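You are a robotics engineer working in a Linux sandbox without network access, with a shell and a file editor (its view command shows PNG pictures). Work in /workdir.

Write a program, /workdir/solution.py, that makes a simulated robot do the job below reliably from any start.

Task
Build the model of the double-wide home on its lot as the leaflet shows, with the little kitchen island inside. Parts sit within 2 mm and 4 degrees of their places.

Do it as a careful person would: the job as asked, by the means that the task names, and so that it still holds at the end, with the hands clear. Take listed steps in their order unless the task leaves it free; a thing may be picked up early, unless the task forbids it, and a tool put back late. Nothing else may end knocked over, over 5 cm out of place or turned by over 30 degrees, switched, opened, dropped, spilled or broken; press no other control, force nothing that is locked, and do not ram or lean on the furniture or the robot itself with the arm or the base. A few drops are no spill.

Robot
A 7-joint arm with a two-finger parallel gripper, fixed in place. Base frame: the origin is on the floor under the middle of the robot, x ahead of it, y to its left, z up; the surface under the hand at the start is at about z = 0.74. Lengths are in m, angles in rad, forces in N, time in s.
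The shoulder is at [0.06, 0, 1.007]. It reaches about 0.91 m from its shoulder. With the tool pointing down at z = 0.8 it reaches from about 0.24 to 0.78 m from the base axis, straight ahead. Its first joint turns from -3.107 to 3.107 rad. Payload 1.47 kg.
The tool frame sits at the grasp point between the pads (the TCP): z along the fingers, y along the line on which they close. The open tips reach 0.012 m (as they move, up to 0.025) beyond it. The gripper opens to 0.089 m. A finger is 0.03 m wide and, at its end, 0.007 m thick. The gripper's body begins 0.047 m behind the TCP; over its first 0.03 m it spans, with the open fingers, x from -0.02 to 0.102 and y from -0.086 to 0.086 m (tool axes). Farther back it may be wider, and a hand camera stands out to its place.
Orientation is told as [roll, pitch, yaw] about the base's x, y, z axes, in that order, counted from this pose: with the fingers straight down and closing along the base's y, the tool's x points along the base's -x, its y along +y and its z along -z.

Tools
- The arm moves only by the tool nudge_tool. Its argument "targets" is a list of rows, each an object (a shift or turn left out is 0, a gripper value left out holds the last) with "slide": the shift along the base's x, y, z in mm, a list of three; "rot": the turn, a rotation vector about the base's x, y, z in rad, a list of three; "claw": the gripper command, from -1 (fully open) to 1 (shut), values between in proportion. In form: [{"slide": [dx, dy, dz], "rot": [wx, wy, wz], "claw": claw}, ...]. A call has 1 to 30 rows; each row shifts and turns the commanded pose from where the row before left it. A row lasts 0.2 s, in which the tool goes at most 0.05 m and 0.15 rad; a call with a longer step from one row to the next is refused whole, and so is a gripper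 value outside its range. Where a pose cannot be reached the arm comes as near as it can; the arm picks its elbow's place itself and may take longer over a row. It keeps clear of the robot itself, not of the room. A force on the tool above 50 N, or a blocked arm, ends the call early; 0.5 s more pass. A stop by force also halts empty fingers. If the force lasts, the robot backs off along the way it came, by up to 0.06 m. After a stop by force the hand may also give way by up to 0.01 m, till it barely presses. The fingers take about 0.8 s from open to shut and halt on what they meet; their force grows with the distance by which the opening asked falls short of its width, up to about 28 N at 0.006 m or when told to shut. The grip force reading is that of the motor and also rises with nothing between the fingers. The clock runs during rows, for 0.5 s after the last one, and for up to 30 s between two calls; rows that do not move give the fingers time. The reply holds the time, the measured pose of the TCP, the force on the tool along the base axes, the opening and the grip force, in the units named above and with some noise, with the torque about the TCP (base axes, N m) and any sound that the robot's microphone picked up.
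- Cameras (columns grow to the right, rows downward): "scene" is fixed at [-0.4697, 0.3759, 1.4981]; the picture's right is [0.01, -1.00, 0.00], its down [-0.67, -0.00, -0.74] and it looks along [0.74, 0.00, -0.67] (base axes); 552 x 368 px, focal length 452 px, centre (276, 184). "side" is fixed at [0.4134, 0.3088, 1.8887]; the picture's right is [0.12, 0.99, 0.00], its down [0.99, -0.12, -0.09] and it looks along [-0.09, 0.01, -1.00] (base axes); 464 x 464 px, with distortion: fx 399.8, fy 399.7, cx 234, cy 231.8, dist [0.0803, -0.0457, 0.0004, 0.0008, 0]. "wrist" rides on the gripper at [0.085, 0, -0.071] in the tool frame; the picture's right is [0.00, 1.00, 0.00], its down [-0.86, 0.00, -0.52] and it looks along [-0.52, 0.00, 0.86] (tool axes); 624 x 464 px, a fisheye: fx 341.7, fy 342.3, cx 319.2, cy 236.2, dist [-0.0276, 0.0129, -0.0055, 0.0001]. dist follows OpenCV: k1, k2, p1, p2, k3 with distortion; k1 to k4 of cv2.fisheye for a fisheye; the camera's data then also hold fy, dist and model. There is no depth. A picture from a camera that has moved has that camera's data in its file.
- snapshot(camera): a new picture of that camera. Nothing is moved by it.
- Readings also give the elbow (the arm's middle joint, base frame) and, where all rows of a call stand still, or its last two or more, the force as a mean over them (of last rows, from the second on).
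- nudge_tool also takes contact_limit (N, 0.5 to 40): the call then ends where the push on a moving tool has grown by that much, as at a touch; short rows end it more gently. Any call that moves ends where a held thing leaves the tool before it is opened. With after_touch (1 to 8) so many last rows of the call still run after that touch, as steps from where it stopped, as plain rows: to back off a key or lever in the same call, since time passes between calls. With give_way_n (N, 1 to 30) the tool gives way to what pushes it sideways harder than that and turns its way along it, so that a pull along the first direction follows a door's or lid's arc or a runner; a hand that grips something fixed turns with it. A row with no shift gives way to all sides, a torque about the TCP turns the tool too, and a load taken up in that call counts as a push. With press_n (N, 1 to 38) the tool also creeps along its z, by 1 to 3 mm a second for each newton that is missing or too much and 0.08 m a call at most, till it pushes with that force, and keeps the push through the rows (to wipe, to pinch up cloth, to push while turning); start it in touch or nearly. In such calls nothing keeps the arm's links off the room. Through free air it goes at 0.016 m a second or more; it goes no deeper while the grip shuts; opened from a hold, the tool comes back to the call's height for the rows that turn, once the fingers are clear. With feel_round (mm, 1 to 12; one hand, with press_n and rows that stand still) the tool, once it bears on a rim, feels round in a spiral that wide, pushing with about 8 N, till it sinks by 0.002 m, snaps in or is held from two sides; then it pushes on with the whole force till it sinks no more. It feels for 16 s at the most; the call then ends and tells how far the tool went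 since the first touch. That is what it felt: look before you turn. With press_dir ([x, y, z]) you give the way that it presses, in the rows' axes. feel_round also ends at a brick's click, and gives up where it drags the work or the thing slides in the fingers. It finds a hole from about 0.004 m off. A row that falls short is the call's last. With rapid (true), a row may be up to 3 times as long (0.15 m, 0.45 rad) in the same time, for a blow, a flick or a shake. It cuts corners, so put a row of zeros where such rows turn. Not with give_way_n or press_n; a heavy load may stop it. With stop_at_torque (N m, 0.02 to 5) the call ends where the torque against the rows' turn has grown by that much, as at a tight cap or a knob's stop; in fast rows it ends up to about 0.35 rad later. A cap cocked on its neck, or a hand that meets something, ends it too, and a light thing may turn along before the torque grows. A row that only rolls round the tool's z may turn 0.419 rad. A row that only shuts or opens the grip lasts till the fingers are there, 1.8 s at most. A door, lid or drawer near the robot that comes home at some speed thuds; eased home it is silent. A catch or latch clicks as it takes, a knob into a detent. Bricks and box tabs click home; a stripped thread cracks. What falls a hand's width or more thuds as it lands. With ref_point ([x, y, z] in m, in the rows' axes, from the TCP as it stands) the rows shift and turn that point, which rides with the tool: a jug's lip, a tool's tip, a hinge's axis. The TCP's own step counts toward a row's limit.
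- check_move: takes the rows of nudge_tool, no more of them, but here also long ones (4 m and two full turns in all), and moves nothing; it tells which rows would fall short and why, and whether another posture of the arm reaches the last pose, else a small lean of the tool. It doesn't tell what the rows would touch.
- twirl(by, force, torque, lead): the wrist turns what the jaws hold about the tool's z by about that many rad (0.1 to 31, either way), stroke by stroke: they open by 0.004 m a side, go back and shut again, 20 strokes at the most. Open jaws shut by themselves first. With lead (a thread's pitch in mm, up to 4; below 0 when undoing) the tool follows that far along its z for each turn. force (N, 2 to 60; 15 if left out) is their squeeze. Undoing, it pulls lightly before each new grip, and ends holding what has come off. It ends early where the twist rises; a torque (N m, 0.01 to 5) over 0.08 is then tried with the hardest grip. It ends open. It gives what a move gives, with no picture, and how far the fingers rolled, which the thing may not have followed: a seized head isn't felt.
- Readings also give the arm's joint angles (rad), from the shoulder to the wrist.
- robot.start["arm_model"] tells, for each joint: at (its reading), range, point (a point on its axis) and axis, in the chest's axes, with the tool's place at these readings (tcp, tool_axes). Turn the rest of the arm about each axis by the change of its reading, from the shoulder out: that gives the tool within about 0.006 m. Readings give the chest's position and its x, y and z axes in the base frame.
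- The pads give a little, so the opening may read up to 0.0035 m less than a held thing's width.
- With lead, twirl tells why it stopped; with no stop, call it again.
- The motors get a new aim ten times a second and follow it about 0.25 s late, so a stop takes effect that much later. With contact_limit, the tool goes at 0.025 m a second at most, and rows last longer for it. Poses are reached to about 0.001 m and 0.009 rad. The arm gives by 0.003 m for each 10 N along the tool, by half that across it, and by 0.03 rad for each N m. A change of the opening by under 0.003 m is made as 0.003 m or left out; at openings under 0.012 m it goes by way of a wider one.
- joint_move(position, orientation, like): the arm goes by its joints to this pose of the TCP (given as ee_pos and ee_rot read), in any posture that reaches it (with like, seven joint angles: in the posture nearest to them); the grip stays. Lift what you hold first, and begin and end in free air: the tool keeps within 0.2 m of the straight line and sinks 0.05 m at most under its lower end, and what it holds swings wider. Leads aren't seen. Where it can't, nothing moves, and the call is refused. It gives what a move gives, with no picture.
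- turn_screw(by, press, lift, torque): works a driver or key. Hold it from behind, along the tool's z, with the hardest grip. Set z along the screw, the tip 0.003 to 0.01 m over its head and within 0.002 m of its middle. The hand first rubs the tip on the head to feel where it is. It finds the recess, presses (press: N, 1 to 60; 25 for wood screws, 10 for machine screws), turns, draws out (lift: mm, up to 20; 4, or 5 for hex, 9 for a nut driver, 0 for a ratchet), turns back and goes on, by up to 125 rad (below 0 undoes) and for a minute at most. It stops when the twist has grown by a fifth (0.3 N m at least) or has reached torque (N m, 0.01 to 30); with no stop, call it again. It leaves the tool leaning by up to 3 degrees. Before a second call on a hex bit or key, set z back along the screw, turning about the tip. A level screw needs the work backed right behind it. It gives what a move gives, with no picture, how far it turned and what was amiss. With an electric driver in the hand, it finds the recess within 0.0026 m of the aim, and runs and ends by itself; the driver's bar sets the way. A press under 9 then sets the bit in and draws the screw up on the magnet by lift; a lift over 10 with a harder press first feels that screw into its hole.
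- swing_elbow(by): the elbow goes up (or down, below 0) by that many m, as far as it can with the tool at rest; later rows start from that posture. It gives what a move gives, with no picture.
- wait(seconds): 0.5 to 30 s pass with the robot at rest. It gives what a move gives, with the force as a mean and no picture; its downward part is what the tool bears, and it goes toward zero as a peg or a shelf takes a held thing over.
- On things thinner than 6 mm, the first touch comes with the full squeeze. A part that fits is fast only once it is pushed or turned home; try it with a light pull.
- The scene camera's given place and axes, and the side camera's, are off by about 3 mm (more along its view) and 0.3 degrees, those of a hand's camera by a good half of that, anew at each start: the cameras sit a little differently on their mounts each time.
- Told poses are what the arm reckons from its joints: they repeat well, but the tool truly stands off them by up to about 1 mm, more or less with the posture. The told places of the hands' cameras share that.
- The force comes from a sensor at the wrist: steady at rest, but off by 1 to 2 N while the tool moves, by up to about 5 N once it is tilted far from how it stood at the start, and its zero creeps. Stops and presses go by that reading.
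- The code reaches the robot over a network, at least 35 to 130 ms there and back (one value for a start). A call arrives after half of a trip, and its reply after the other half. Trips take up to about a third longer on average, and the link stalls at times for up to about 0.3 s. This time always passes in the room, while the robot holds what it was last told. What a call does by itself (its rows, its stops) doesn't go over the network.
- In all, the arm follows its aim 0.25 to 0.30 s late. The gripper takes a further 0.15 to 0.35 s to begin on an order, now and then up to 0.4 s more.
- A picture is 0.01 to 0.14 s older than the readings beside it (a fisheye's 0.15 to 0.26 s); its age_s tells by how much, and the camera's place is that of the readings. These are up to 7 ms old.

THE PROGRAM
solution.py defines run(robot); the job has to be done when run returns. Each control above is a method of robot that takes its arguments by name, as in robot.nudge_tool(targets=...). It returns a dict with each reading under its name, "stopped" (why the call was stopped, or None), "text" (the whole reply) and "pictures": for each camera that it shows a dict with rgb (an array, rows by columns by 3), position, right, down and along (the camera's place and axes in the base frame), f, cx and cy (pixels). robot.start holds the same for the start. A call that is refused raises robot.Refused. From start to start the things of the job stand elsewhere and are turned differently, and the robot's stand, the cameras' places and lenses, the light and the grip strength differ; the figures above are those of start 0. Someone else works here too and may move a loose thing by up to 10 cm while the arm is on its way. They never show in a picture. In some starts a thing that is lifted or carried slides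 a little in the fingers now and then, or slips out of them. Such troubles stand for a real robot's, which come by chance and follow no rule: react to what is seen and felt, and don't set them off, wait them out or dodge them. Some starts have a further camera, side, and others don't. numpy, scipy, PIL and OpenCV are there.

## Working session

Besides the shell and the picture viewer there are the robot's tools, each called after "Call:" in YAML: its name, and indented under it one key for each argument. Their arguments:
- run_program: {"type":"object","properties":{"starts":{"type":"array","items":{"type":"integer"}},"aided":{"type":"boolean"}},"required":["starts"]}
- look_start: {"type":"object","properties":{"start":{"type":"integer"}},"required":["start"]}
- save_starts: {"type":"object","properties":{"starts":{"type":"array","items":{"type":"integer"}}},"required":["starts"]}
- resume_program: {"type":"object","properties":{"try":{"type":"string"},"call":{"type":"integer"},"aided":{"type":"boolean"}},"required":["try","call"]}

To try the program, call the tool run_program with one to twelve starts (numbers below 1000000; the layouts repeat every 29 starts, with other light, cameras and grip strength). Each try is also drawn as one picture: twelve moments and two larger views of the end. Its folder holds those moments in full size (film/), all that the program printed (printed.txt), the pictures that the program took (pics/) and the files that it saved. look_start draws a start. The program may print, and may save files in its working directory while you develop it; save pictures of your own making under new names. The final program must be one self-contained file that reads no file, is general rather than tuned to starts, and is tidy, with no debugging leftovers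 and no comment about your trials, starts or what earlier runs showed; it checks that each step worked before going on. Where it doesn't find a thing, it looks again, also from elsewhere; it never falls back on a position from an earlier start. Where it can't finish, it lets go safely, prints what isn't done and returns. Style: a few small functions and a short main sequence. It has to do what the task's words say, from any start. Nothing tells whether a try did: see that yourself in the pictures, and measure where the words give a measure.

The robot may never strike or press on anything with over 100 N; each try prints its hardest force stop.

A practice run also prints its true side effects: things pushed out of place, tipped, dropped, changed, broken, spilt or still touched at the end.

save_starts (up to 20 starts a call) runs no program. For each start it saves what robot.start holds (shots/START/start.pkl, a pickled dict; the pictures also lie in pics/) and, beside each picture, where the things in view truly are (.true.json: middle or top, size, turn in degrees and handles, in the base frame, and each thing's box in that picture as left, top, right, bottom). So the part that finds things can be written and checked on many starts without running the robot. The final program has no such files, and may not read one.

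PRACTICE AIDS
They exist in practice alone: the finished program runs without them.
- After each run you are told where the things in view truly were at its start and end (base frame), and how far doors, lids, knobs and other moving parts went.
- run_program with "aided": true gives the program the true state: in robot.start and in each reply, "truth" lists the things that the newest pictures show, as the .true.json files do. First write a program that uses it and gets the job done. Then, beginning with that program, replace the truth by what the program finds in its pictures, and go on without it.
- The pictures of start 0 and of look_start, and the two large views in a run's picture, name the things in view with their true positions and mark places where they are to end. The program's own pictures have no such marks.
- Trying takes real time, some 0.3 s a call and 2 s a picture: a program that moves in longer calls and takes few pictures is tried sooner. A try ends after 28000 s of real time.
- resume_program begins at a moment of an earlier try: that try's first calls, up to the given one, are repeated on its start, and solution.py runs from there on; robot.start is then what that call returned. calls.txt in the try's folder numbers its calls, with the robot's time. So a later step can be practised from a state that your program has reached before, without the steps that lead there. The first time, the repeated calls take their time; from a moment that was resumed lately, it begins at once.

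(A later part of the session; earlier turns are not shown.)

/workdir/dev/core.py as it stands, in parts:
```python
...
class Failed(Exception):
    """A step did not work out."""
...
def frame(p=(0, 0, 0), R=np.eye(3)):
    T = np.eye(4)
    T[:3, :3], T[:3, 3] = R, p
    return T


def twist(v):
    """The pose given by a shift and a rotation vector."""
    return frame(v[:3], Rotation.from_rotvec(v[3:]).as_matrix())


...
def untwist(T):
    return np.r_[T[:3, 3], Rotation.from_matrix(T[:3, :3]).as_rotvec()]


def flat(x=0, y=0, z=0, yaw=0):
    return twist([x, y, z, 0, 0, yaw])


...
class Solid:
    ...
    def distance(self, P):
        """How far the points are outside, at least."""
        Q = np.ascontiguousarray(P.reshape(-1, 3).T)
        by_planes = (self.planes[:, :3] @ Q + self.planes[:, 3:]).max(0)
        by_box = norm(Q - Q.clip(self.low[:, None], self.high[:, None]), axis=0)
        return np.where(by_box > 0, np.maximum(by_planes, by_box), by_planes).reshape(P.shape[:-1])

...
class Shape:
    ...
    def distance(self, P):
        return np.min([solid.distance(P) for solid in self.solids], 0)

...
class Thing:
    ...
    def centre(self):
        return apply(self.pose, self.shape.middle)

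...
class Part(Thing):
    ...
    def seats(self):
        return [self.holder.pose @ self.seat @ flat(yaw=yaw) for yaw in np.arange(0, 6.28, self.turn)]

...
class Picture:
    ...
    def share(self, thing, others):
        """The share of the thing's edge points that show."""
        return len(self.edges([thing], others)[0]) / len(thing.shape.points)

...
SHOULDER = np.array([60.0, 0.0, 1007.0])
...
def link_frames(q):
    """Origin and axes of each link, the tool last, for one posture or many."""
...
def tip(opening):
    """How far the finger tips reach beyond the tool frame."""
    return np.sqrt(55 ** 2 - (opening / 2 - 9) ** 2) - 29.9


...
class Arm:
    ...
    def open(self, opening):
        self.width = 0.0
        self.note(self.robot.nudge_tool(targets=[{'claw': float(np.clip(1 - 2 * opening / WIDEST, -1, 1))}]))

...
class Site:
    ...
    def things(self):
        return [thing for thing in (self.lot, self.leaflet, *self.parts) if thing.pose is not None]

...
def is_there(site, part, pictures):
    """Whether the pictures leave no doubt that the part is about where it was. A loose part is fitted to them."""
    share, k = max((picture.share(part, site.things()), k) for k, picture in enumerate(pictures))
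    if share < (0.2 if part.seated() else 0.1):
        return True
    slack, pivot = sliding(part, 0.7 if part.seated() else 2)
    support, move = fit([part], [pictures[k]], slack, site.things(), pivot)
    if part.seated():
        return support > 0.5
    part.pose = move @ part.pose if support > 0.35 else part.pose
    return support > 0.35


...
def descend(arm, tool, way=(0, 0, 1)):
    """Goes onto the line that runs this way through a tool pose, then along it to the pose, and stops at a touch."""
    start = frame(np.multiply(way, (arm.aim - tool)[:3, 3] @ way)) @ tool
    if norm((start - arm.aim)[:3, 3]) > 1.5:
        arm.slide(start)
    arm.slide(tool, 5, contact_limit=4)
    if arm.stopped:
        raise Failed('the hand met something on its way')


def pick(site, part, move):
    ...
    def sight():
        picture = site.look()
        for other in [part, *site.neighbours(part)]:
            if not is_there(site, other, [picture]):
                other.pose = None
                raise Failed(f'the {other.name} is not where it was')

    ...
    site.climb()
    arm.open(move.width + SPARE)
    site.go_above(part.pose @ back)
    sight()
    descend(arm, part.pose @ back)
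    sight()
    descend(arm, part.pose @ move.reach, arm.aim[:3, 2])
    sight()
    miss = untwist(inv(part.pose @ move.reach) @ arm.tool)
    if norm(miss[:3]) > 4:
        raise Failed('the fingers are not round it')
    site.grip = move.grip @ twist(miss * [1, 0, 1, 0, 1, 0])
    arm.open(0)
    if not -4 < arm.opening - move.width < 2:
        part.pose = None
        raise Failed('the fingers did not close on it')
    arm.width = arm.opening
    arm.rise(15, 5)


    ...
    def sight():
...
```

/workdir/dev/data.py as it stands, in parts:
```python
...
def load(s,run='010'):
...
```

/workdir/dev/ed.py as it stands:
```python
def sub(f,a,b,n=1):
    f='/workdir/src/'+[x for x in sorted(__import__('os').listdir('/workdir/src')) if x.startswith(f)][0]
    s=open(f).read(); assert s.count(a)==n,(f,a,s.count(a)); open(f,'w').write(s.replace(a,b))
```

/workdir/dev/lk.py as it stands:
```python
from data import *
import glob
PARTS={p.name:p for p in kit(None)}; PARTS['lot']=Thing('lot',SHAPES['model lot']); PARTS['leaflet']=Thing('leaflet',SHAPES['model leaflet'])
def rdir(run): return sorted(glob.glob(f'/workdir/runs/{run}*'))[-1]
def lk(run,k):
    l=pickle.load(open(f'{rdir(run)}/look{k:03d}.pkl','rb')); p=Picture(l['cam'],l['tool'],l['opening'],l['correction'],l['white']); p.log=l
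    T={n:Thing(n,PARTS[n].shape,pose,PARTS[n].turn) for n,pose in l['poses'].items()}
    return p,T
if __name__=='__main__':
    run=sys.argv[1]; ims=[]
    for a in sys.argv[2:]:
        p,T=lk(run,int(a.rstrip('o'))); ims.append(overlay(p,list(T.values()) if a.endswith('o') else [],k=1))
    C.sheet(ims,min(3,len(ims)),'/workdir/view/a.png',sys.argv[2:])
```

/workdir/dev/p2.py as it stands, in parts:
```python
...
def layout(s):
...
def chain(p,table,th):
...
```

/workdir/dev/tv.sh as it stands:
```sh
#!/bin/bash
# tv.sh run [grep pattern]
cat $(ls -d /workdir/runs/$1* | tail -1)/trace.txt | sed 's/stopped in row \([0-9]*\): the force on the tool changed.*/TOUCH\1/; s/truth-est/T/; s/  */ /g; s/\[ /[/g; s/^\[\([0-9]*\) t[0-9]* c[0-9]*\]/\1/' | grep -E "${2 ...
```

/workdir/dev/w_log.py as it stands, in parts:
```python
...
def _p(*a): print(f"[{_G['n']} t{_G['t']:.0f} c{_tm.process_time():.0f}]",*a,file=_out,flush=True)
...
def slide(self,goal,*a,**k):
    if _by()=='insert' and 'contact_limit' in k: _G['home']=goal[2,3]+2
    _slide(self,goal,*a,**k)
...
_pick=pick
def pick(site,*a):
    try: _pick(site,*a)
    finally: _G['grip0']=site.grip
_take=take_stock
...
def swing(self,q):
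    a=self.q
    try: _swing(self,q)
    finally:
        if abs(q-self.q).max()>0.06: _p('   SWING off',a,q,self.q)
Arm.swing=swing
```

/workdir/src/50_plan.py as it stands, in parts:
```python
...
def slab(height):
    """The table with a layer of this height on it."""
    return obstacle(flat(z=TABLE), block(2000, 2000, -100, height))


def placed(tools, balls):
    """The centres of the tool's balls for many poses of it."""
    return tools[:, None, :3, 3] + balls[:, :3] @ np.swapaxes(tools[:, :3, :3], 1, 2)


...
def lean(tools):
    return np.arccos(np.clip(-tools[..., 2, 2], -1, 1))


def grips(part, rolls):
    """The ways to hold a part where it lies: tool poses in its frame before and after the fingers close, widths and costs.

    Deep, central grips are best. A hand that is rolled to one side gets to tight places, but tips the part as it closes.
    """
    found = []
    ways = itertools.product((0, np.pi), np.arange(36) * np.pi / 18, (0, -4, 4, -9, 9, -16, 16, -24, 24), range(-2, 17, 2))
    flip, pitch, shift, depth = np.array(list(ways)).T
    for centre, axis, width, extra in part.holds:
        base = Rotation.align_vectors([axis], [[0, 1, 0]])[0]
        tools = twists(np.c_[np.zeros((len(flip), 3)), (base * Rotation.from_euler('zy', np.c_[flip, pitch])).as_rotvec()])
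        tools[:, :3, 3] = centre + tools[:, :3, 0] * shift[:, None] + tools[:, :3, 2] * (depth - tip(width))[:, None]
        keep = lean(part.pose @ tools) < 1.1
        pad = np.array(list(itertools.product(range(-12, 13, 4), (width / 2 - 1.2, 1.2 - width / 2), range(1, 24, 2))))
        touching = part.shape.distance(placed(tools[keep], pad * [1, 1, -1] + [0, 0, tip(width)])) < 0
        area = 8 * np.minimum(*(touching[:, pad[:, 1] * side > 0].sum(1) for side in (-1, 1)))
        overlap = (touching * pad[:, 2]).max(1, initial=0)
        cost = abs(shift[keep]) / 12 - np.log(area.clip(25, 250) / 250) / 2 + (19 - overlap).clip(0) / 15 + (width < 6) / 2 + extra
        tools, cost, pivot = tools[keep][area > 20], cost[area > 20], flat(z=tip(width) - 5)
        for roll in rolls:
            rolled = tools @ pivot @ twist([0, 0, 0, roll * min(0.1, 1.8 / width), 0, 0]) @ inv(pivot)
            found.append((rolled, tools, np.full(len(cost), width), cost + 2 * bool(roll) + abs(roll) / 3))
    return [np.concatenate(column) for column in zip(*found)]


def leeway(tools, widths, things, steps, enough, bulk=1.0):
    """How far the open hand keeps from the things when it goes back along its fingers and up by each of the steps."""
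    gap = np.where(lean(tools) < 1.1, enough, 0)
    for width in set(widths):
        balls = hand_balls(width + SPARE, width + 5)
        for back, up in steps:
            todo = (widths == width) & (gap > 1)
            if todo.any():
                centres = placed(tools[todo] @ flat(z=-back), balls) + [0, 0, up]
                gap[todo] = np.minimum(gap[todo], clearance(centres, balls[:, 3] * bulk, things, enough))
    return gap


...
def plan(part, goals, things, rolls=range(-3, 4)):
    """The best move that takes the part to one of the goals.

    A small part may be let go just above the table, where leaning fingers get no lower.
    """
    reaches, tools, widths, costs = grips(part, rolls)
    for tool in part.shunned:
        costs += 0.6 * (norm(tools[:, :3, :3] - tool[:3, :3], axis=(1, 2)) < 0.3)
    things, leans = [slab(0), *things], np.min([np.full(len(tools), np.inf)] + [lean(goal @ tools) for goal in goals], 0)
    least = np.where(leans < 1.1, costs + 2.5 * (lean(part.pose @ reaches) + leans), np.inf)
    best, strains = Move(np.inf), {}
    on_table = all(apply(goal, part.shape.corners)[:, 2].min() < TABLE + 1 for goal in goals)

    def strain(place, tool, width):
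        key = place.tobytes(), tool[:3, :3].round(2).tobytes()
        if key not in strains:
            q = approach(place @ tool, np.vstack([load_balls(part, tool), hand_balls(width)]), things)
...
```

```bash
cd /workdir/dev; ./tv.sh 022_start119 | awk '/PLAN stairway/{f=1} f' | head -70 | cut -c1-200; ./tv.sh 022_start119 'FAIL|REFUS|SWING' | head; echo; ./tv.sh 022_start138 'FAIL|PLAN|REFUS|SWING|STOCKED|PRESS 5.5 \{.f' | cut -c1-160
```

```text
368 PLAN stairway 7.7 w30.0 at [-0. -7. 31.8] lean 10/0 roll -10 head 90 to [0. -0. 1.] [326. 219. 753.]
368 PLAN stairway 6.9 w30.0 at [-0. 2. 31.8] lean 10/0 roll -10 head 90 to [-0. -0. 1.] [534. 75. 740.]
370 nudge [0 0 0] 0.1 -> [343.7 236. 873.1] F [-0.8 0.5 -0.6] op 39.9 
375 look 70 sight 
375 fit:is_there stairway+0 0.80 sh0.56 [-0.1 0.3 0. ] [-0. -0. -4.] T [1.3 -0.4 -0. ] yaw -0.1 tilt 0/0
378 look 71 sight 
378 fit:is_there stairway+0 0.82 sh0.55 [-0.3 0. 0. ] [-0. 0. -0.] T [1.5 -0.7 -0. ] yaw -0.1 tilt 0/0
381 look 72 sight 
381 fit:is_there stairway+0 0.79 sh0.55 [0.7 -0.2 -0. ] [-0. 0. 5.] T [1.1 -0.1 -0. ] yaw -0.4 tilt 0/0
382 nudge [0 0 0] 1.0 -> [262.2 632.4 775.3] F [-1.4 0.6 3.5] op 0.0 
382 FAILED the fingers did not close on it
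383 nudge [0 0 0] 0.68 -> [262.2 632.3 775.4] F [-1.1 0.4 -0.7] op 14.1 
386 nudge [0 0 0] -1.0 -> [258.9 634.7 883.1] F [-0.9 0.5 -0.7] op 88.8 
386 STOCK
390 look 73 look_at 
394 look 74 look_at 
397 look 75 look_at 
397 fit:sight_building lot+9 0.64 sh0.22 [1.1 -1.2 0.3] [-2. -5. 0.] T [1.1 0.6 -0.3] yaw -0.4 tilt 0/0
397 fit:sight_building lot+9 0.64 sh0.22 [1.2 -1.3 0.2] [-1. -5. 1.] T [1. 0.7 -0.2] yaw -0.5 tilt 0/0
397 fit:sight_building lot+9 0.64 sh0.22 [1.2 -1.5 0. ] [-0. -4. 1.] T [1.2 0.9 -0. ] yaw -0.5 tilt 0/0
397 SIGHT stairway 0.62 T [1.6 0.1 0.1] yaw 0.5 tilt 0/2
401 look 76 look_at 
406 look 77 look_at 
410 look 78 look_at 
410 SIGHT stairway 0.65 T [1.4 0.2 0.4] yaw 0.1 tilt 0/1
410 STOCKED ['stairway'] missing []
410 PLAN stairway inf 
410 PLAN stairway 13.9 w30.0 at [-0. -16.7 28.2] lean 61/60 roll -10 head 90 to [0. 0. 1.] [534. 75. 740.]
411 nudge [0 0 0] 0.1 -> [237.8 642.3 873.8] F [-1.2 0.5 -0.9] op 39.9 
417 look 79 sight 
417 fit:is_there stairway+0 0.73 sh0.71 [-0.4 -0.1 0. ] [-0. -0. 0.] T [1.8 0.1 -0. ] yaw 0.1 tilt 0/0
420 look 80 sight 
420 fit:is_there stairway+0 0.78 sh0.71 [0.4 -0. -0. ] [-0. -0. -3.] T [1.6 0.4 -0. ] yaw 0.3 tilt 0/0
423 look 81 sight 
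423 fit:is_there stairway+0 0.73 sh0.71 [0.2 0.1 -0. ] [-0. 0. -0.] T [1.4 0.4 -0. ] yaw 0.3 tilt 0/0
424 nudge [0 0 0] 1.0 -> [260.7 608.6 769. ] F [-0.7 0.2 0.1] op 0.0 stopped in row 1: the held thing left the tool
424 FAILED the fingers did not close on it
425 nudge [0 0 0] 0.68 -> [260.7 608.6 768.9] F [-0.7 0.2 0.1] op 14.1 
428 nudge [0 0 0] -1.0 -> [238.9 594.1 880.6] F [-0.6 0.2 0.1] op 88.8 
428 STOCK
433 look 82 look_at 
439 look 83 look_at 
443 look 84 look_at 
443 fit:sight_building lot+9 0.73 sh0.21 [0.4 -0.4 -0.3] [-7. -5. -3.] T [1. 1.1 0.3] yaw -0.2 tilt 0/0
443 fit:is_there sign+0 0.27 sh0.14 [0.7 0.7 0. ] [0. 0. -6.] T [0. -0.4 0. ] yaw -0.0 tilt 0/0
443 SIGHT stairway 0.62 T [1.4 0.1 0.1] yaw -0.6 tilt 0/1
449 look 85 look_at 
456 look 86 look_at 
460 look 87 look_at 
460 SIGHT stairway 0.64 T [1.5 0.2 0.2] yaw -0.5 tilt 0/1
460 fit:is_there sign+0 0.27 sh0.14 [0.7 0.6 0. ] [0. 0. -3.] T [0. -0.4 0. ] yaw -0.1 tilt 0/0
460 SIGHT sign 0.13 T [377.8 -372. -5.1] yaw 41.7 tilt 0/104
465 SWING off [1.16 0.14 0.04 2.04 0.15 1. -1.96] [1.21 0.36 -0.01 1.74 0.16 1.08 -1.95] [1.16 0.36 0.05 1.74 0.13 1.08 -1.93]
467 look 88 look_at 
468 SWING off [1.16 0.36 0.05 1.75 0.13 1.08 -1.93] [1.25 0.14 -0.06 2.05 0.17 1. -1.97] [1.13 0.13 0.07 2.05 0.15 1. -1.96]
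474 look 89 look_at 
479 look 90 look_at 
479 SIGHT sign 0.16 T [403.6 -417.3 -8. ] yaw 11.3 tilt 0/35
480 SWING off [1.2 0.37 -0. 1.72 -0.06 1.19 2.75] [1.35 0.17 -0. 1.99 -0.04 1.12 2.89] [1.29 0.16 0.06 2. -0.05 1.11 2.9 ]
486 look 91 look_at 
490 look 92 look_at 
493 look 93 look_at 
493 SIGHT sign 0.12 T [590.1 -605.5 -3.8] yaw 23.3 tilt 0/21
497 look 94 look_at 
498 SWING off [1.02 -0.03 0.33 2.29 0.15 0.78 -0.83] [1.24 -0.18 0.16 2.49 -0.33 0.63 0.27] [1.18 -0.18 0.23 2.49 -0.31 0.62 0.25]
501 look 95 look_at 
504 look 96 look_at 
504 SIGHT sign 0.14 T [434.2 -445.4 -6.4] yaw 4.2 tilt 0/42
508 look 97 look_at 
512 look 98 look_at 
10 SWING off [0.66 -0.1 0.04 2.34 0.31 0.94 -1.83] [0.69 -0.1 0.05 2.34 0.16 0.94 -0.92] [0.62 -0.1 0.12 2.34 0.17 0.95 -0.93]
11 SWING off [0.62 -0.1 0.12 2.34 0.17 0.95 -0.93] [0.72 -0.1 0.05 2.34 0.01 0.95 -0. ] [0.58 -0.1 0.2 2.33 0.03 0.95 -0.02]
11 SWING off [0.66 -0.1 0.04 2.34 0.31 0.94 -1.83] [0.72 -0.1 0.05 2.34 0.01 0.95 -0. ] [0.58 -0.1 0.2 2.33 0.03 0.95 -0.02]
12 SWING off [0.58 -0.1 0.2 2.33 0.03 0.95 -0.02] [0.68 -0.1 0.13 2.33 -0.13 0.95 0.91] [0.54 -0.1 0.28 2.34 -0.11 0.95 0.89]
19 SWING off [1.33 0.33 0.42 1.88 -0.85 0.8 1.5 ] [1.34 -0.11 0.04 2.45 -0.73 0.45 1.21] [1.21 -0.12 0.16 2.45 -0.71 0.44 1.2 ]
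30 SWING off [-0.12 0.22 0.01 2.02 0.7 0.65 -1.39] [0.12 -0.01 -0.06 2.32 0.74 0.52 -1.31] [-0.03 -0. 0.08 2.31 0.74 0.53 -1.31]
44 SWING off [1.41 0.14 0.07 2.12 -0.02 0.89 -0.87] [1.13 0.03 0.17 2.23 0.03 0.88 0.09] [1.32 0.03 -0.02 2.23 0.04 0.88 0.09]
73 SWING off [1.63 0.1 -0.63 2.19 0.1 0.89 0.92] [1.49 0.07 -0.36 2.23 0.05 0.87 -0.1 ] [1.59 0.07 -0.46 2.23 0.06 0.87 -0.11]
74 SWING off [1.59 0.07 -0.46 2.23 0.06 0.87 -0.11] [1.34 0.03 -0.09 2.27 0. 0.84 -1.13] [1.57 0.03 -0.32 2.27 0.01 0.84 -1.14]
74 SWING off [1.63 0.1 -0.63 2.19 0.1 0.89 0.92] [1.34 0.03 -0.09 2.27 0. 0.84 -1.13] [1.57 0.03 -0.32 2.27 0.01 0.84 -1.14]

11 SWING off [0.79 -0.1 0.04 2.34 0.16 0.93 -0.84] [0.84 -0.1 0.03 2.33 0.01 0.95 0.07] [0.74 -0.1 0.13 2.33 0.02 0.95 0.06]
11 SWING off [0.83 -0.1 -0.04 2.34 0.3 0.92 -1.75] [0.84 -0.1 0.03 2.33 0.01 0.95 0.07] [0.74 -0.1 0.13 2.33 0.02 0.95 0.06]
12 SWING off [0.74 -0.1 0.13 2.33 0.02 0.95 0.06] [0.79 -0.09 0.11 2.32 -0.13 0.96 0.98] [0.7 -0.1 0.21 2.33 -0.12 0.95 0.97]
19 SWING off [1.35 0.44 0.47 1.74 -0.88 0.87 1.51] [1.4 -0.04 0.04 2.36 -0.73 0.49 1.25] [1.32 -0.04 0.13 2.35 -0.73 0.49 1.26]
32 SWING off [0.03 0.25 -0. 1.9 0.15 1.07 -2.14] [-0.57 0.03 0.42 2.31 0.78 0.62 -1.55] [-0.45 0.03 0.3 2.31 0.79 0.62 -1.56]
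39 SWING off [0.02 0.26 -0. 1.93 -0.09 0.83 0.58] [-0.03 0.08 -0.01 2.17 0.03 0.88 -0.84] [-0.13 0.07 0.1 2.18 0.02 0.87 -0.83]
40 SWING off [-0.13 0.07 0.1 2.18 0.02 0.87 -0.83] [-0.08 -0.1 -0.01 2.41 0.15 0.92 -2.27] [-0.14 -0.1 0.06 2.42 0.15 0.92 -2.28]
40 SWING off [0.02 0.26 -0. 1.93 -0.09 0.83 0.58] [-0.08 -0.1 -0.01 2.41 0.15 0.92 -2.27] [-0.14 -0.1 0.06 2.42 0.15 0.92 -2.28]
73 SWING off [0.14 0.33 -0.02 1.82 -0. 0.85 -0.67] [0.41 -0.1 -0.05 2.33 0.17 0.94 -1.83] [0.32 -0.1 0.04 2.33 0.18 0.94 -1.84]
73 SWING off [-0.09 0.75 -0.02 1.31 -0.17 0.77 0.5 ] [0.41 -0.1 -0.05 2.33 0.17 0.94 -1.83] [0.32 -0.1 0.04 2.33 0.18 0.94 -1.84]
83 SWING off [0.32 -0.09 0.02 2.35 -0.15 0.79 0.95] [0.27 -0.16 0.01 2.43 -0.07 0.82 0.19] [0.34 -0.16 -0.05 2.43 -0.08 0.82 0.2 ]
103 SWING off [0.27 0.11 0.01 2.21 0.77 0.67 -1.59] [0.34 0.1 0.03 2.17 0.3 0.76 -0.26] [0.4 0.1 -0.02 2.17 0.32 0.75 -0.27]
104 SWING off [0.4 0.1 -0.02 2.17 0.32 0.75 -0.27] [0.4 0.1 0.05 2.13 -0.16 0.84 1.07] [0.53 0.1 -0.07 2.12 -0.15 0.84 1.06]
104 SWING off [0.27 0.11 0.01 2.21 0.77 0.67 -1.59] [0.4 0.1 0.05 2.13 -0.16 0.84 1.07] [0.53 0.1 -0.07 2.12 -0.15 0.84 1.06]
109 SWING off [0.46 0.1 0. 2.13 -0.16 0.84 1.07] [0.69 -0.06 -0.01 2.3 0.01 0.84 -0.12] [0.54 -0.06 0.14 2.3 0.02 0.84 -0.13]
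139 SWING off [0.78 0.01 0.04 2.16 0.05 1.03 -1.4 ] [0.81 0.22 0.05 1.93 0.11 1.08 -2.29] [0.75 0.23 0.12 1.92 0.09 1.09 -2.27]
139 SWING off [0.71 -0.22 0.05 2.41 -0.02 0.97 -0.52] [0.81 0.22 0.05 1.93 0.11 1.08 -2.29] [0.75 0.23 0.12 1.92 0.09 1.09 -2.27]
139 SWING off [0.6 -0.67 0.05 2.9 -0.13 0.85 1.23] [0.81 0.22 0.05 1.93 0.11 1.08 -2.29] [0.75 0.23 0.12 1.92 0.09 1.09 -2.27]
142 SWING off [0.75 0.23 0.12 1.93 0.09 1.09 -2.27] [1.54 0.01 -0.69 2.2 0.13 1.03 -2.31] [1.33 0.01 -0.48 2.2 0.13 1.03 -2.31]
143 SWING off [1.33 0.01 -0.48 2.2 0.13 1.03 -2.31] [1.09 -0.05 -0.24 2.4 -0.04 0.58 -1.03] [1.25 -0.05 -0.41 2.4 -0.06 0.57 -1.01]
147 SWING off [0.89 -0.11 -0.05 2.59 -0.24 0.12 0.27] [0.65 -0.05 0.19 2.39 -0.18 0.58 1.35] [0.78 -0.05 0.07 2.4 -0.19 0.58 1.36]
148 SWING off [0.78 -0.05 0.07 2.4 -0.19 0.58 1.36] [0.42 0. 0.44 2.2 -0.12 1.04 2.43] [0.74 0. 0.11 2.2 -0.11 1.04 2.43]
148 SWING off [0.89 -0.11 -0.05 2.59 -0.24 0.12 0.27] [0.42 0. 0.44 2.2 -0.12 1.04 2.43] [0.74 0. 0.11 2.2 -0.11 1.04 2.43]
152 SWING off [0.9 0.22 -0.05 1.93 -0.1 1.09 2.41] [0.9 0.01 -0.04 2.16 -0.03 1.03 1.48] [0.84 0.01 0.02 2.16 -0.03 1.03 1.49]
169 SWING off [1.18 -0.27 0. 2.52 -0.02 0.84 0.39] [1.43 0.05 -0.02 2.2 0.13 0.79 -0.77] [1.34 0.04 0.07 2.2 0.12 0.79 -0.76]
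169 SWING off [0.95 -0.59 -0.01 2.85 -0.19 0.88 1.57] [1.43 0.05 -0.02 2.2 0.13 0.79 -0.77] [1.34 0.04 0.07 2.2 0.12 0.79 -0.76]
172 SWING off [1.34 0.04 0.07 2.2 0.12 0.79 -0.76] [1.45 -0.09 0.02 2.4 -0.36 0.64 0.34] [1.33 -0.09 0.14 2.4 -0.34 0.64 0.33]
173 SWING off [1.33 -0.09 0.14 2.4 -0.34 0.64 0.33] [1.56 -0.23 -0.03 2.6 -0.83 0.5 1.43] [1.5 -0.23 0.03 2.61 -0.81 0.49 1.42]
173 SWING off [1.34 0.04 0.07 2.2 0.12 0.79 -0.76] [1.56 -0.23 -0.03 2.6 -0.83 0.5 1.43] [1.5 -0.23 0.03 2.61 -0.81 0.49 1.42]
176 SWING off [1.5 -0.23 0.03 2.61 -0.81 0.49 1.42] [1.46 0.04 -0.07 2.17 -0.16 0.98 1.99] [1.38 0.04 0.01 2.17 -0.16 0.99 1.99]
179 SWING off [1.38 0.04 0.01 2.17 -0.16 0.99 1.99] [1.41 0.2 0. 1.97 -0.14 1.02 1.1 ] [1.33 0.2 0.09 1.97 -0.15 1.02 1.11]
180 SWING off [1.33 0.2 0.09 1.97 -0.15 1.02 1.11] [1.44 0.36 -0. 1.76 -0.11 1.05 0.2 ] [1.39 0.36 0.06 1.76 -0.13 1.05 0.22]
180 SWING off [1.38 0.04 0.01 2.17 -0.16 0.99 1.99] [1.44 0.36 -0. 1.76 -0.11 1.05 0.2 ] [1.39 0.36 0.06 1.76 -0.13 1.05 0.22]
195 PLAN back chassis 2.8 w12 at [-0. 0. 31.] lean 0/0 roll -0 head 90 to [-0. 0. 1.] [369. 369. 752.]
211 SWING off [1.23 0.08 0.12 2.19 -0.01 0.87 2.22] [1.1 0.04 0.24 2.23 0.01 0.87 0.99] [1.16 0.04 0.18 2.23 0.01 0.87 0.99]
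212 SWING off [1.16 0.04 0.18 2.23 0.01 0.87 0.99] [0.98 -0. 0.37 2.28 0.03 0.86 -0.24] [1.13 0. 0.22 2.27 0.02 0.86 -0.23]
212 SWING off [1.23 0.08 0.12 2.19 -0.01 0.87 2.22] [0.98 -0. 0.37 2.28 0.03 0.86 -0.24] [1.13 0. 0.22 2.27 0.02 0.86 -0.23]
213 SWING off [1.13 0. 0.22 2.27 0.02 0.86 -0.23] [0.92 -0.04 0.42 2.32 0.05 0.86 -1.46] [1.11 -0.04 0.23 2.32 0.04 0.86 -1.45]
215 REFUSED joint_move it found no way there; nothing moved
235 PLAN front chassis 1.9 w12 at [-0. 0. 31.] lean 0/0 roll -0 head 90 to [-0. -0. 1.] [332. 328. 752.]
240 SWING off [0.85 -0.09 0.18 2.33 0.02 0.91 -2.97] [1.18 0.05 0.1 2.19 0.01 0.9 -1.92] [0.95 0.06 0.33 2.19 -0.01 0.9 -1.91]
241 SWING off [0.95 0.06 0.33 2.19 -0.01 0.9 -1.91] [1.51 0.2 0.01 2.05 -0. 0.89 -0.87] [1.44 0.2 0.09 2.06 -0.02 0.88 -0.86]
241 SWING off [0.85 -0.09 0.18 2.33 0.02 0.91 -2.97] [1.51 0.2 0.01 2.05 -0. 0.89 -0.87] [1.44 0.2 0.09 2.06 -0.02 0.88 -0.86]
255 SWING off [0.91 -0.25 -0.02 2.54 -0.01 0.84 0.04] [1.02 -0.04 -0.14 2.33 -0.01 0.85 0.03] [0.9 -0.04 -0.02 2.33 0.01 0.85 0.02]
271 PLAN grey section 2.5 w4.0 at [-0. 4. 37.7] lean 0/0 roll -0 head 90 to [0. -0. 1.] [369. 369. 764.]
275 SWING off [0.97 -0.03 -0.09 2.35 -0. 0.82 0.03] [1.22 0.24 -0.03 1.98 -0.01 0.93 1.15] [1.16 0.24 0.04 1.97 -0.03 0.93 1.16]
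312 PLAN cream section 1.1 w4.0 at [-0. 0. 37.7] lean 0/0 roll -0 head 90 to [-0. 0. 1.] [333. 328. 764.]
331 SWING off [0.9 -0.26 -0.02 2.53 -0.01 0.87 0.04] [0.76 -0.07 0.12 2.34 0.02 0.87 0.01] [0.9 -0.06 -0.02 2.33 0. 0.87 0.02]
347 PLAN island inf 
347 PLAN island 6.9 w12.9 at [-8.6 0. 33.9] lean 15/10 roll -11 head 180 to [-0. 0. 1.] [117. 475. 740.]
371 PLAN island 2.5 w35.9 at [0. 0. 28.4] lean 0/0 roll -0 head -90 to [-0. 0. 1.] [303. 354. 769.]
375 SWING off [1.36 0.22 0.1 2.02 -0.03 1. -0.89] [1.41 0.14 0.04 2.14 -0.01 0.86 -1.69] [1.27 0.14 0.19 2.14 -0.04 0.86 -1.67]
375 SWING off [1.41 0.29 0.07 1.89 -0.04 1.13 -0.09] [1.41 0.14 0.04 2.14 -0.01 0.86 -1.69] [1.27 0.14 0.19 2.14 -0.04 0.86 -1.67]
388 SWING off [1.32 0.13 0.14 2.13 -0.02 0.89 -1.66] [1.24 0.03 0.16 2.25 -0. 0.86 -0.58] [1.3 0.03 0.1 2.25 0. 0.86 -0.59]
389 SWING off [1.3 0.03 0.1 2.25 0. 0.86 -0.59] [1.16 -0.07 0.19 2.37 0.02 0.84 0.49] [1.24 -0.07 0.12 2.37 0.01 0.84 0.5 ]
389 SWING off [1.32 0.13 0.14 2.13 -0.02 0.89 -1.66] [1.16 -0.07 0.19 2.37 0.02 0.84 0.49] [1.24 -0.07 0.12 2.37 0.01 0.84 0.5 ]
408 PLAN chimney roof 2.2 w14.0 at [-0. -6. 48.1] lean 0/0 roll -0 head 90 to [0. -0. 1.] [370. 369. 798.]
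425 REFUSED joint_move it found no way there; nothing moved
444 PLAN cooler roof 1.8 w18.0 at [-0. -6. 48.1] lean 0/0 roll -0 head 90 to [-0. 0. 1.] [333. 328. 798.]
449 SWING off [0.02 0.18 0.89 2.08 -0.16 0.95 -3. ] [0.38 0.05 -0.03 2.24 0. 0.84 -1.99] [0.31 0.05 0.04 2.25 -0.01 0.84 -1.98]
464 SWING off [0.89 -0.27 -0.01 2.51 0. 0.9 0.03] [0.97 -0.1 -0.1 2.34 -0.01 0.9 0.03] [0.89 -0.1 -0.01 2.34 0. 0.9 0.02]
480 PLAN ridge cap 1.9 w18.0 at [22. 0. 41.1] lean 0/0 roll 0 head 0 to [0. 0. 1.] [353. 348. 806.]
497 SWING off [0.06 0.19 -0.06 2.01 0.01 0.94 2.42] [0.13 0.11 -0.03 2.1 0.01 0.93 1.31] [0.04 0.11 0.06 2.1 -0.01 0.92 1.32]
498 SWING off [0.04 0.11 0.06 2.1 -0.01 0.92 1.32] [0.2 0.04 -0.01 2.19 0.01 0.91 0.2 ] [0.05 0.03 0.14 2.2 0. 0.91 0.2 ]
498 SWING off [0.06 0.19 -0.06 2.01 0.01 0.94 2.42] [0.2 0.04 -0.01 2.19 0.01 0.91 0.2 ] [0.05 0.03 0.14 2.2 0. 0.91 0.2 ]
499 SWING off [0.05 0.03 0.14 2.2 0. 0.91 0.2 ] [0.2 -0.04 0.09 2.29 0. 0.9 -0.91] [0.1 -0.04 0.19 2.29 0.01 0.89 -0.92]
502 SWING off [0.95 -0.25 -0.01 2.51 -0.01 0.89 -1.47] [0.79 0.04 0.13 2.2 -0.01 0.91 -1.49] [0.93 0.04 -0.01 2.2 -0.01 0.91 -1.49]
518 PLAN porch 9.3 w57.8 at [0. 15. 26.9] lean 40/40 roll -2 head -90 to [0. 0. 1.] [324. 271. 752.]
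518 PLAN porch 2.3 w40.0 at [3.8 -0. 30.7] lean 10/10 roll -0 head 0 to [0. 0. 1.] [529. 95. 740.]
538 SWING off [1.21 0.32 0.18 1.81 0.03 1.11 0.17] [0.97 -0.04 0.3 2.31 0.22 0.93 1.13] [1.05 -0.04 0.22 2.31 0.22 0.93 1.13]
538 SWING off [1.48 0.68 0.03 1.3 -0.15 1.29 -0.8 ] [0.97 -0.04 0.3 2.31 0.22 0.93 1.13] [1.05 -0.04 0.22 2.31 0.22 0.93 1.13]
539 SWING off [1.05 -0.04 0.22 2.31 0.22 0.93 1.13] [0.92 0.02 -0.56 2.24 0.08 1.06 0.31] [0.56 0.02 -0.2 2.24 0.07 1.05 0.31]
546 PLAN porch 2.2 w57.8 at [0. 3.4 28.1] lean 10/10 roll -0 head -90 to [0. 0. 1.] [324. 271. 752.]
550 SWING off [0.28 0.23 -0.05 2. -0.08 1.02 1.06] [0.34 0.18 -0.06 2.09 -0.2 0.93 1.97] [0.4 0.18 -0.12 2.09 -0.18 0.93 1.96]
550 SWING off [0.15 0.28 0.04 1.92 0.02 1.11 0.17] [0.34 0.18 -0.06 2.09 -0.2 0.93 1.97] [0.4 0.18 -0.12 2.09 -0.18 0.93 1.96]
581 PLAN stairway 3.0 w30.0 at [-0. -7. 27.8] lean 0/0 roll -0 head 90 to [-0. -0. 1.] [304. 246. 753.]
600 SWING off [1.51 0.68 0.03 1.32 -0.02 1.15 1.39] [1.32 -0.06 0.03 2.36 0.01 0.85 0.49] [1.25 -0.06 0.09 2.36 0.02 0.85 0.48]
618 PLAN canopy 1.4 w55.4 at [-0. -4. 57.8] lean 0/0 roll -0 head 90 to [-0. -0. 1.] [324. 271. 752.]
653 PLAN sign 0.7 w5.6 at [-0. 0. 40.7] lean 0/0 roll 0 head 0 to [0. 0. 1.] [235. 284. 753.]
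688 PLAN tree 0.2 w36.4 at [-0. -0. 54.3] lean 0/0 roll 0 head -60 to [0. -0. 1.] [203. 339. 753.]
718 PRESS 5.5 {'feel_round': 4} from 6.3 to 0.7 [-3.3 -1.8]
735 SWING off [0.85 -0.5 0.02 2.94 -0.18 0.17 0.25] [0.92 -0.11 -0.06 2.35 -0.19 0.88 1.49] [0.84 -0.11 0.02 2.35 -0.18 0.88 1.48]
737 STOCKED [] missing []
```

```bash
cd /workdir/dev; python3 - <<'EOF'
s=open('w_log.py').read()
s=s.replace("if abs(q-self.q).max()>0.06: _p","if norm(link_frames(q)[3][0]-link_frames(self.q)[3][0])>25: _p")
open('w_log.py','w').write(s)
EOF
sed -n '376,384p' ../runs/022_start119/calls.txt | cut -c1-250; python3 - <<'EOF'
from lk import *
for k in (71,72,80,81):
    p,T=lk('022_start119',k); print(k,p.tool[:3,3], (inv(T['stairway'].pose)@p.tool).round(2).tolist(), p.log['opening'], [t for t in p.log['truth'] if 'stair' in t['name']])
EOF
python3 lk.py 022_start119 71 72o 81o; ./tv.sh 022_start138 | awk '/PLAN tree/{f=1} f' | grep -v SWING | head -32 | cut -c1-170
```

```text
376 568.9 s nudge_tool
377 569.9 s wait
378 570.0 s snapshot
379 571.9 s nudge_tool
380 572.9 s wait
381 573.0 s snapshot
382 574.4 s nudge_tool
383 576.0 s nudge_tool
384 578.0 s nudge_tool
71 [258.4 634.9 802.3] [[-0.0, 0.98, 0.18, -9.03], [1.0, 0.0, 0.0, 1.52], [0.0, 0.18, -0.98, 62.3], [0.0, 0.0, 0.0, 1.0]] 39.9 [{'name': 'model stairway', 'centre': [0.265, 0.627, 0.746], 'size': [0.03, 0.024, 0.012], 'yaw': -45.0, 'tilt': 0, 'foot_top_z': [0.74, 0.752]}]
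72 [262.6 631.  772.9] [[-0.0, 0.98, 0.18, -2.96], [1.0, 0.0, 0.0, 1.7], [0.0, 0.18, -0.98, 32.9], [0.0, 0.0, 0.0, 1.0]] 39.9 [{'name': 'model stairway', 'centre': [0.265, 0.627, 0.746], 'size': [0.03, 0.024, 0.012], 'yaw': -45.0, 'tilt': 0, 'foot_top_z': [0.74, 0.752]}]
80 [238.7 593.6 783.2] [[0.0, 0.98, 0.18, -8.55], [0.5, -0.16, 0.85, -42.12], [0.87, 0.09, -0.49, 43.2], [0.0, 0.0, 0.0, 1.0]] 39.9 [{'name': 'model stairway', 'centre': [0.276, 0.618, 0.746], 'size': [0.03, 0.024, 0.012], 'yaw': -44.0, 'tilt': 0, 'foot_top_z': [0.74, 0.752]}]
81 [260.6 608.6 769. ] [[0.0, 0.98, 0.18, -3.64], [0.5, -0.15, 0.85, -16.11], [0.87, 0.09, -0.49, 29.0], [0.0, 0.0, 0.0, 1.0]] 39.9 [{'name': 'model stairway', 'centre': [0.276, 0.618, 0.746], 'size': [0.03, 0.024, 0.012], 'yaw': -44.0, 'tilt': 0, 'foot_top_z': [0.74, 0.752]}]
688 PLAN tree 0.2 w36.4 at [-0. -0. 54.3] lean 0/0 roll 0 head -60 to [0. -0. 1.] [203. 339. 753.]
690 nudge [0 0 0] -0.05 -> [232.8 284.7 878.4] F [-0.2 0. -0.2] op 46.9 
694 look 138 sight 
694 fit:is_there tree+0 0.68 sh0.11 [-0.2 0. 0. ] [-0. -0. -1.] T [0.4 -2.7 -0.8] yaw -6.9 tilt 0/0
697 look 139 sight 
697 fit:is_there tree+0 0.70 sh0.12 [-0.2 0.1 0. ] [-0. -0. -25.] T [0.2 -2.7 -0.8] yaw -5.4 tilt 0/0
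700 look 140 sight 
700 fit:is_there tree+0 0.66 sh0.13 [-0. 0.2 0. ] [-0. -0. -6.] T [0.1 -2.5 -0.8] yaw -5.1 tilt 0/0
701 nudge [0 0 0] 1.0 -> [741.2 186.8 794.7] F [-0.3 0.5 -0.2] op 35.7 
708 look 141 sight INHAND [0.3 0.4 1.8] tilt 0
708 fit:sight_building lot+12 0.74 sh0.14 [0.2 -1.3 0.7] [2. -4. -6.] T [-1.4 -1.9 -0.1] yaw 0.5 tilt 0/0
708 fit:sight_load tree+0 0.54 sh0.12 [0.7 1.3 0. ] [1. 0. -0.] T [-0.9 -0.2 -1.8] yaw -5.9 tilt 0/0
708 fit:sight_load tree+0 0.57 sh0.12 [0.9 1.3 -0.1] [1. 6. -0.] T [-1. -0.4 -1.9] yaw -5.9 tilt 0/0
711 look 142 sight INHAND [-0.1 0.8 0.9] tilt 0
711 fit:sight_building lot+12 0.71 sh0.05 [-0.6 0.7 0.1] [-0. -4. 2.] T [-1.3 -1.3 0.4] yaw 0.4 tilt 0/0
711 fit:sight_load tree+0 0.59 sh0.11 [0.2 -0.1 -0. ] [1. 0. -0.] T [-0.6 -0.9 -0.9] yaw -6.5 tilt 0/0
711 fit:sight_load tree+0 0.59 sh0.11 [-0.1 -0.1 -0.1] [1. 10. -0.] T [-0.6 -0.8 -0.9] yaw -6.5 tilt 0/1
714 look 143 sight INHAND [-0.4 1. 0.9] tilt 0
714 fit:sight_building lot+12 0.72 sh0.05 [-0.1 0.2 0.1] [0. -5. 0.] T [-1.3 -1.2 0.4] yaw 0.4 tilt 0/0
714 fit:sight_load tree+0 0.53 sh0.11 [-0.2 0.1 -0. ] [1. 0. -0.] T [-0.4 -1. -0.9] yaw -6.5 tilt 0/0
714 fit:sight_load tree+0 0.57 sh0.11 [-0.6 0.1 -0. ] [1. 8. -0.] T [-0.4 -0.8 -0.9] yaw -6.5 tilt 0/1
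716 nudge [-0.07 0.05 -17.5 ] 0 -> [203.1 338.3 813.4] F [-0.4 0.8 0.1] op 35.7 TOUCH9
717 PRESS 5.5 {} from 6.6 to 6.3 [-0.1 0.2]
718 nudge [0 0 0] 0 -> [199.7 336.7 807.5] F [10.7 -1.8 6.3] op 35.7 uch: [-0.0033, -0.0018, 0.0003]
718 PRESS 5.5 {'feel_round': 4} from 6.3 to 0.7 [-3.3 -1.8]
719 PRESS 9 {} from 0.7 to 0.7 [-0.1 0.1]
720 nudge [0 0 0] -0.03 -> [199.7 336.6 807.5] F [-0.1 0.6 -0.2] op 45.2 
723 look 144 check_seat 
723 fit:sight_building lot+12 0.73 sh0.09 [-0.5 2.2 -0. ] [3. -3. 9.] T [-1.3 -1.3 0.5] yaw -0.1 tilt 0/0
723 fit:check_seat tree+0 0.68 sh0.12 [-0.4 -0.2 1.2] [2. 6. 1.] T [0.3 -1.2 -2. ] yaw -11.2 tilt 0/0
724 nudge [0 0 0] -0.11 -> [192.9 335.7 832. ] F [0. 0.8 -0.4] op 49.3 
727 nudge [0 0 0] -1.0 -> [192.9 336.7 879.3] F [-0.3 0.8 -0.3] op 88.7 
```

View /workdir/view/a.png

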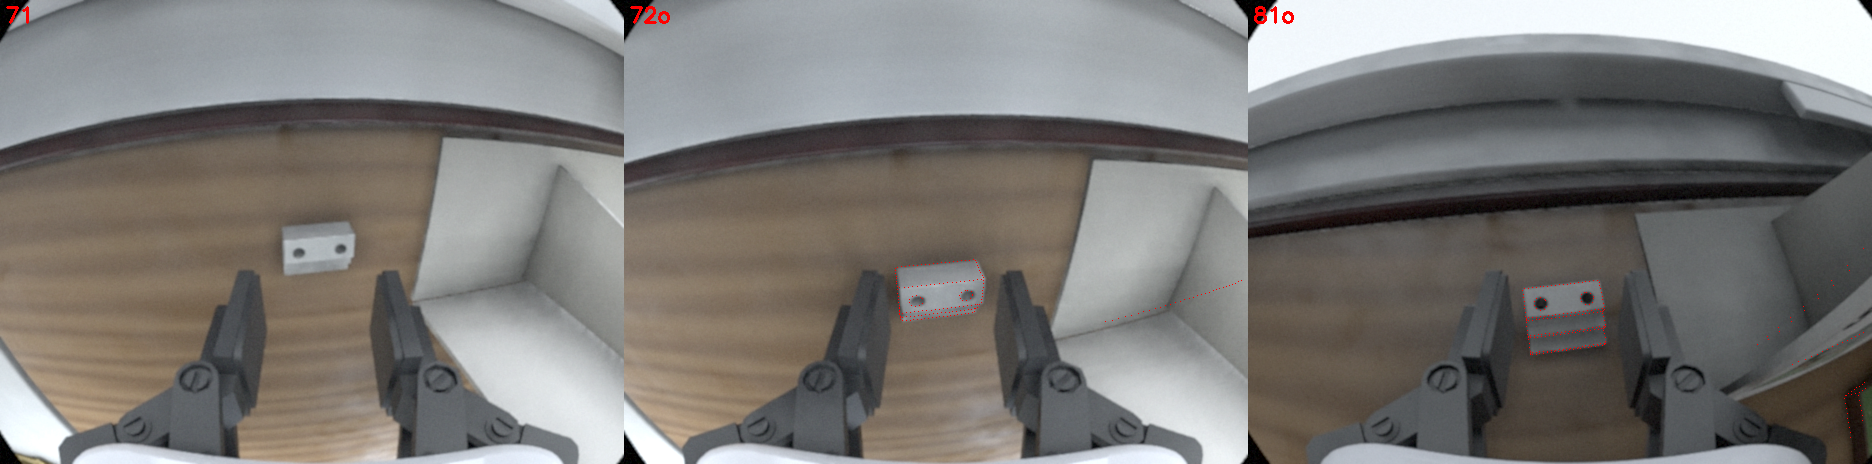

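```bash
cd /workdir/dev; python3 - <<'EOF'
from lk import *
import os
for run in ('022_start119','022_start138','020_start100','020_start101'):
    L=[pickle.load(open(f,'rb')) for f in sorted(glob.glob(rdir(run)+'/look*.pkl'))]
    out=[]
    for a,b,c,d in zip(L,L[1:],L[2:],L[3:]):
        if a['by']==b['by']==c['by']=='sight' and not c['held'] and d['held']:
            n=d['held']; 
            if n in c['poses']:
                m=(c['tool']-c['poses'][n]@c['grip'])[:3,3]; out.append(f"{n[:5]} r{norm(c['tool'][:2,3]-SHOULDER[:2]):.0f} {m.round(1)}")
    print(run,*out,sep='; ')
EOF
```

```text
022_start119; back  r482 [ 0.3  0.1 -0.6]; front r444 [-1.3  0.   0.1]; grey  r648 [ 0.2 -0.2  0.4]; cream r578 [-0.8  0.2 -0.1]; islan r740 [-0.6  0.6 -0.1]; chimn r518 [-0.3  0.2 -0.2]; coole r442 [ 0.2 -0.5 -0.2]; ridge r535 [-0.5  0.7  1.2]; porch r704 [0.5 0.6 0.6]
022_start138; back  r465 [-0.1  1.4 -0.9]; front r503 [-0.   0.9 -0.3]; grey  r664 [-0.2  0.9 -0.4]; cream r572 [ 0.2 -0.5 -0.1]; islan r720 [-3.7 -3.3  0.6]; islan r478 [0.4 0.6 0.4]; chimn r498 [ 0.2  0.9 -0.1]; coole r451 [ 0.1 -0.4 -0.2]; ridge r505 [-0.7 -1.2  0.8]; porch r684 [-0.6  0.3  0.5]; porch r478 [-0.   0.4  1.3]; stair r710 [ 1.3 -0.  -0.1]; canop r614 [0.5 0.2 0.1]; sign r674 [-1.   0.9 -0.4]; tree r706 [-0.6  0.1  0.4]
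020_start100; back  r396 [-0.1 -0.6 -0.7]; front r425 [-0.6 -0.1 -0.5]; grey  r652 [ 0.4  0.3 -0.3]; cream r501 [ 0.1 -0.1 -0.7]; islan r538 [ 1.2 -0.8  1. ]; chimn r472 [ 0.5 -0.4  1.3]; coole r415 [-0.4  0.4  0.4]; ridge r510 [-0.1  0.6  0.9]; porch r601 [ 0.4 -0.6  0.3]; porch r479 [-0.5  0.6 -0.3]; stair r634 [0.9 1.2 0.3]; canop r589 [-0.3  0.1 -0.3]; sign r655 [-0.   0.2 -0.2]; tree r605 [ 0.  -0.2 -0.5]
020_start101; back  r379 [ 0.3 -0.5 -0.3]; front r441 [ 0.5 -1.1 -0.5]; grey  r603 [ 0.6  0.3 -0.4]; cream r499 [-0.6 -0.4 -0.3]; islan r626 [0.3 0.6 0.4]; chimn r437 [-0.3  0.1  0.2]; coole r402 [ 0.2 -0.   0.1]; ridge r500 [-0.9  0.1  1.1]; porch r614 [ 0.2 -0.2  0.5]; stair r513 [-1.  -0.6  0. ]; canop r563 [0.3 0.1 0.7]; sign r515 [-0.4  0.7  0.1]; tree r617 [-0.3  1.2  0.6]
```

```bash
cd /workdir/dev; export OMP_NUM_THREADS=1 OPENBLAS_NUM_THREADS=1; python3 - <<'EOF'
from ed import sub
s=open('/workdir/src/50_plan.py').read()
a=s.index('        keep = lean(part.pose @ tools) < 1.1'); b=s.index('def leeway')
s=s[:a]+'''        keep = lean(part.pose @ tools) < 1.1
        tools, pivot = tools[keep], flat(z=tip(width) - 5)
        pad = np.array(list(itertools.product((width / 2 - 1.2, 1.2 - width / 2), range(-12, 13, 4), np.arange(0.5, 24, 2))))
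        touching = part.shape.distance(placed(tools, pad[:, [1, 0, 2]] * [1, 1, -1] + [0, 0, tip(width)])) < 0
        area, overlap = (how(np.split(touching * what, 2, 1), 2).min(0) for how, what in ((np.sum, 8), (np.max, pad[:, 2])))
        cost = abs(shift[keep]) / 12 - np.log(area.clip(25, 250) / 250) / 2 + (18.5 - overlap).clip(0) / 15 + (width < 6) / 2 + extra
        for roll in rolls:
            angle = roll * min(0.1, 1.8 / width)
            good = (area > 20) & (overlap - abs(angle) * width / 2 > 2.4) & (abs(roll) * lean(part.pose @ tools) < 1.5)
            found.append((tools[good] @ pivot @ twist([0, 0, 0, angle, 0, 0]) @ inv(pivot), tools[good],
                          np.full(good.sum(), width), cost[good] + 2 * bool(roll) + abs(roll) / 3))
    return [np.concatenate(column) for column in zip(*found)]


'''+s[b:]
open('/workdir/src/50_plan.py','w').write(s)
sub('50','things, leans = [slab(0), *things]','things, leans = [slab(-1.5), *things]')
sub('50','''    A small part may be let go just above the table, where leaning fingers get no lower.
''','''    The finger tips may just touch the table. A small part may be let go a little above it, where leaning fingers get no lower.
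''')
sub('70','''    """Goes onto the line that runs this way through a tool pose, then along it to the pose, and stops at a touch."""''','''    """Goes onto the line that runs this way through a tool pose, then along it to the pose or to a touch just before it."""''')
sub('70','''    if arm.stopped:
        raise Failed('the hand met something on its way')''','''    if arm.stopped and norm((tool - arm.tool)[:3, 3]) > 2.5:
        raise Failed('the hand met something on its way')''')
sub('70','''    sight()
    miss = untwist(inv(part.pose @ move.reach) @ arm.tool)
    if norm(miss[:3]) > 4:
        raise Failed('the fingers are not round it')
''','''    touched = arm.stopped
    sight()
    short = (part.pose @ move.reach - arm.tool)[:3, 3]
    if norm(short) > 4:
        raise Failed('the fingers are not round it')
    if norm(short) > 0.7 and not touched:
        arm.slide(frame(short) @ arm.aim, contact_limit=4)
    miss = untwist(inv(part.pose @ move.reach) @ arm.tool)
''')
sub('60','''    share, k = max((picture.share(part, site.things()), k) for k, picture in enumerate(pictures))
''','''    share, k = max((picture.share(part, site.things()) * (norm(picture.pose[:3, 3] - part.centre()) < 420), k)
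                   for k, picture in enumerate(pictures))
''')
s=open('w_log.py').read()
s=s.replace("""    try: _pick(site,*a)
""","""    try: _pick(site,*a); _p('PICKED miss',untwist(inv(a[1].grip)@site.grip)[:3].round(1),'op',site.arm.width-a[1].width)
""")
open('w_log.py','w').write(s)
EOF
cat w_log.py chaos_tail.py > w_chaos.py; python3 build.py;  time ./par.sh p2.py 3 11 22 23 27 26 17 6;  python3 - <<'EOF'
from p2 import *
lot,L,fixed,parts=layout(3); table=L@flat(x=(inv(L)@lot.pose)[0,3])
for p in parts[:9]: p.pose=p.seats()[0]
p=parts[9]
for pose in (flat(276,618,740,np.radians(-44)),flat(296,619,740,np.radians(-5))):
    p.pose=pose; print((inv(L)@pose)[:2,3],chain(p,table,[lot]+fixed+parts))
EOF
```

```text
6 no leaflet
x 3 canopy at(259,9,4) r637  c2.1 w31 l20/20>(0.0 0.0 1.0) c0.8 w55 l0/0>seat 8s
x 3 stairway at(-265,-7,1) r660  c5.9 w24 l20/20>(0.0 0.0 1.0) c2.7 w30 l0/0>seat 4s
x 6 stairway at(-480,13,-1) r739  c2.8 w30 l10/10>(0.0 0.0 1.0) c3.4 w30 l0/0>seat 4s
x 11 stairway at(-414,-12,133) r736  c4.8 w30 l7/0 ROLL-7>(0.0 0.0 1.0) c3.0 w30 l0/0>seat 6s
x 17 island at(-415,12,71) r779  c4.7 w36 l20/20>seat 1s
x 17 stairway at(-246,-40,153) r636  c4.0 w30 l20/20>(0.0 0.0 1.0) c2.6 w30 l0/0>seat 4s
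x 22 island at(-260,35,177) r718  c6.7 w13 l15/10 ROLL-11>(0.0 0.0 1.0) c2.0 w36 l0/0>seat 9s
x 22 porch at(-271,-15,-1) r681  c2.2 w40 l10/10>(0.0 0.0 1.0) c2.1 w58 l10/10>seat 5s
x 23 stairway at(-268,3,-177) r517  c5.6 w24 l10/10>(0.0 0.0 1.0) c3.2 w30 l0/0>seat 4s
x 26 canopy at(275,15,7) r627  c1.2 w31 l10/10>(0.0 0.0 1.0) c0.9 w55 l0/0>seat 8s
x 26 island at(-335,34,-145) r764  c4.8 w36 l20/20>seat 1s
x 26 stairway at(-389,-10,-19) r762  c5.5 w30 l30/30>(0.0 0.0 1.0) c3.5 w30 l0/0>seat 8s
x 27 canopy at(262,8,100) r693  c5.3 w55 l11/10 ROLL4>(0.0 0.0 1.0) c0.9 w55 l0/0>seat 10s
x 27 island at(-402,-22,-88) r762  c3.4 w13 l20/20>(0.0 0.0 1.0) c1.9 w36 l0/0>seat 7s
x 27 stairway at(-453,-35,170) r782  c5.3 w30 l30/30>(0.0 0.0 1.0) c2.6 w30 l0/0>seat 8s
[-250.97   -5.09]  c5.9 w24 l20/20>(0.0 0.0 1.0) c2.7 w30 l0/0>seat 3s
[-237.8     9.99]  NONE 98s
real	1m20.318s
user	2m3.811s
sys	0m13.666s
```

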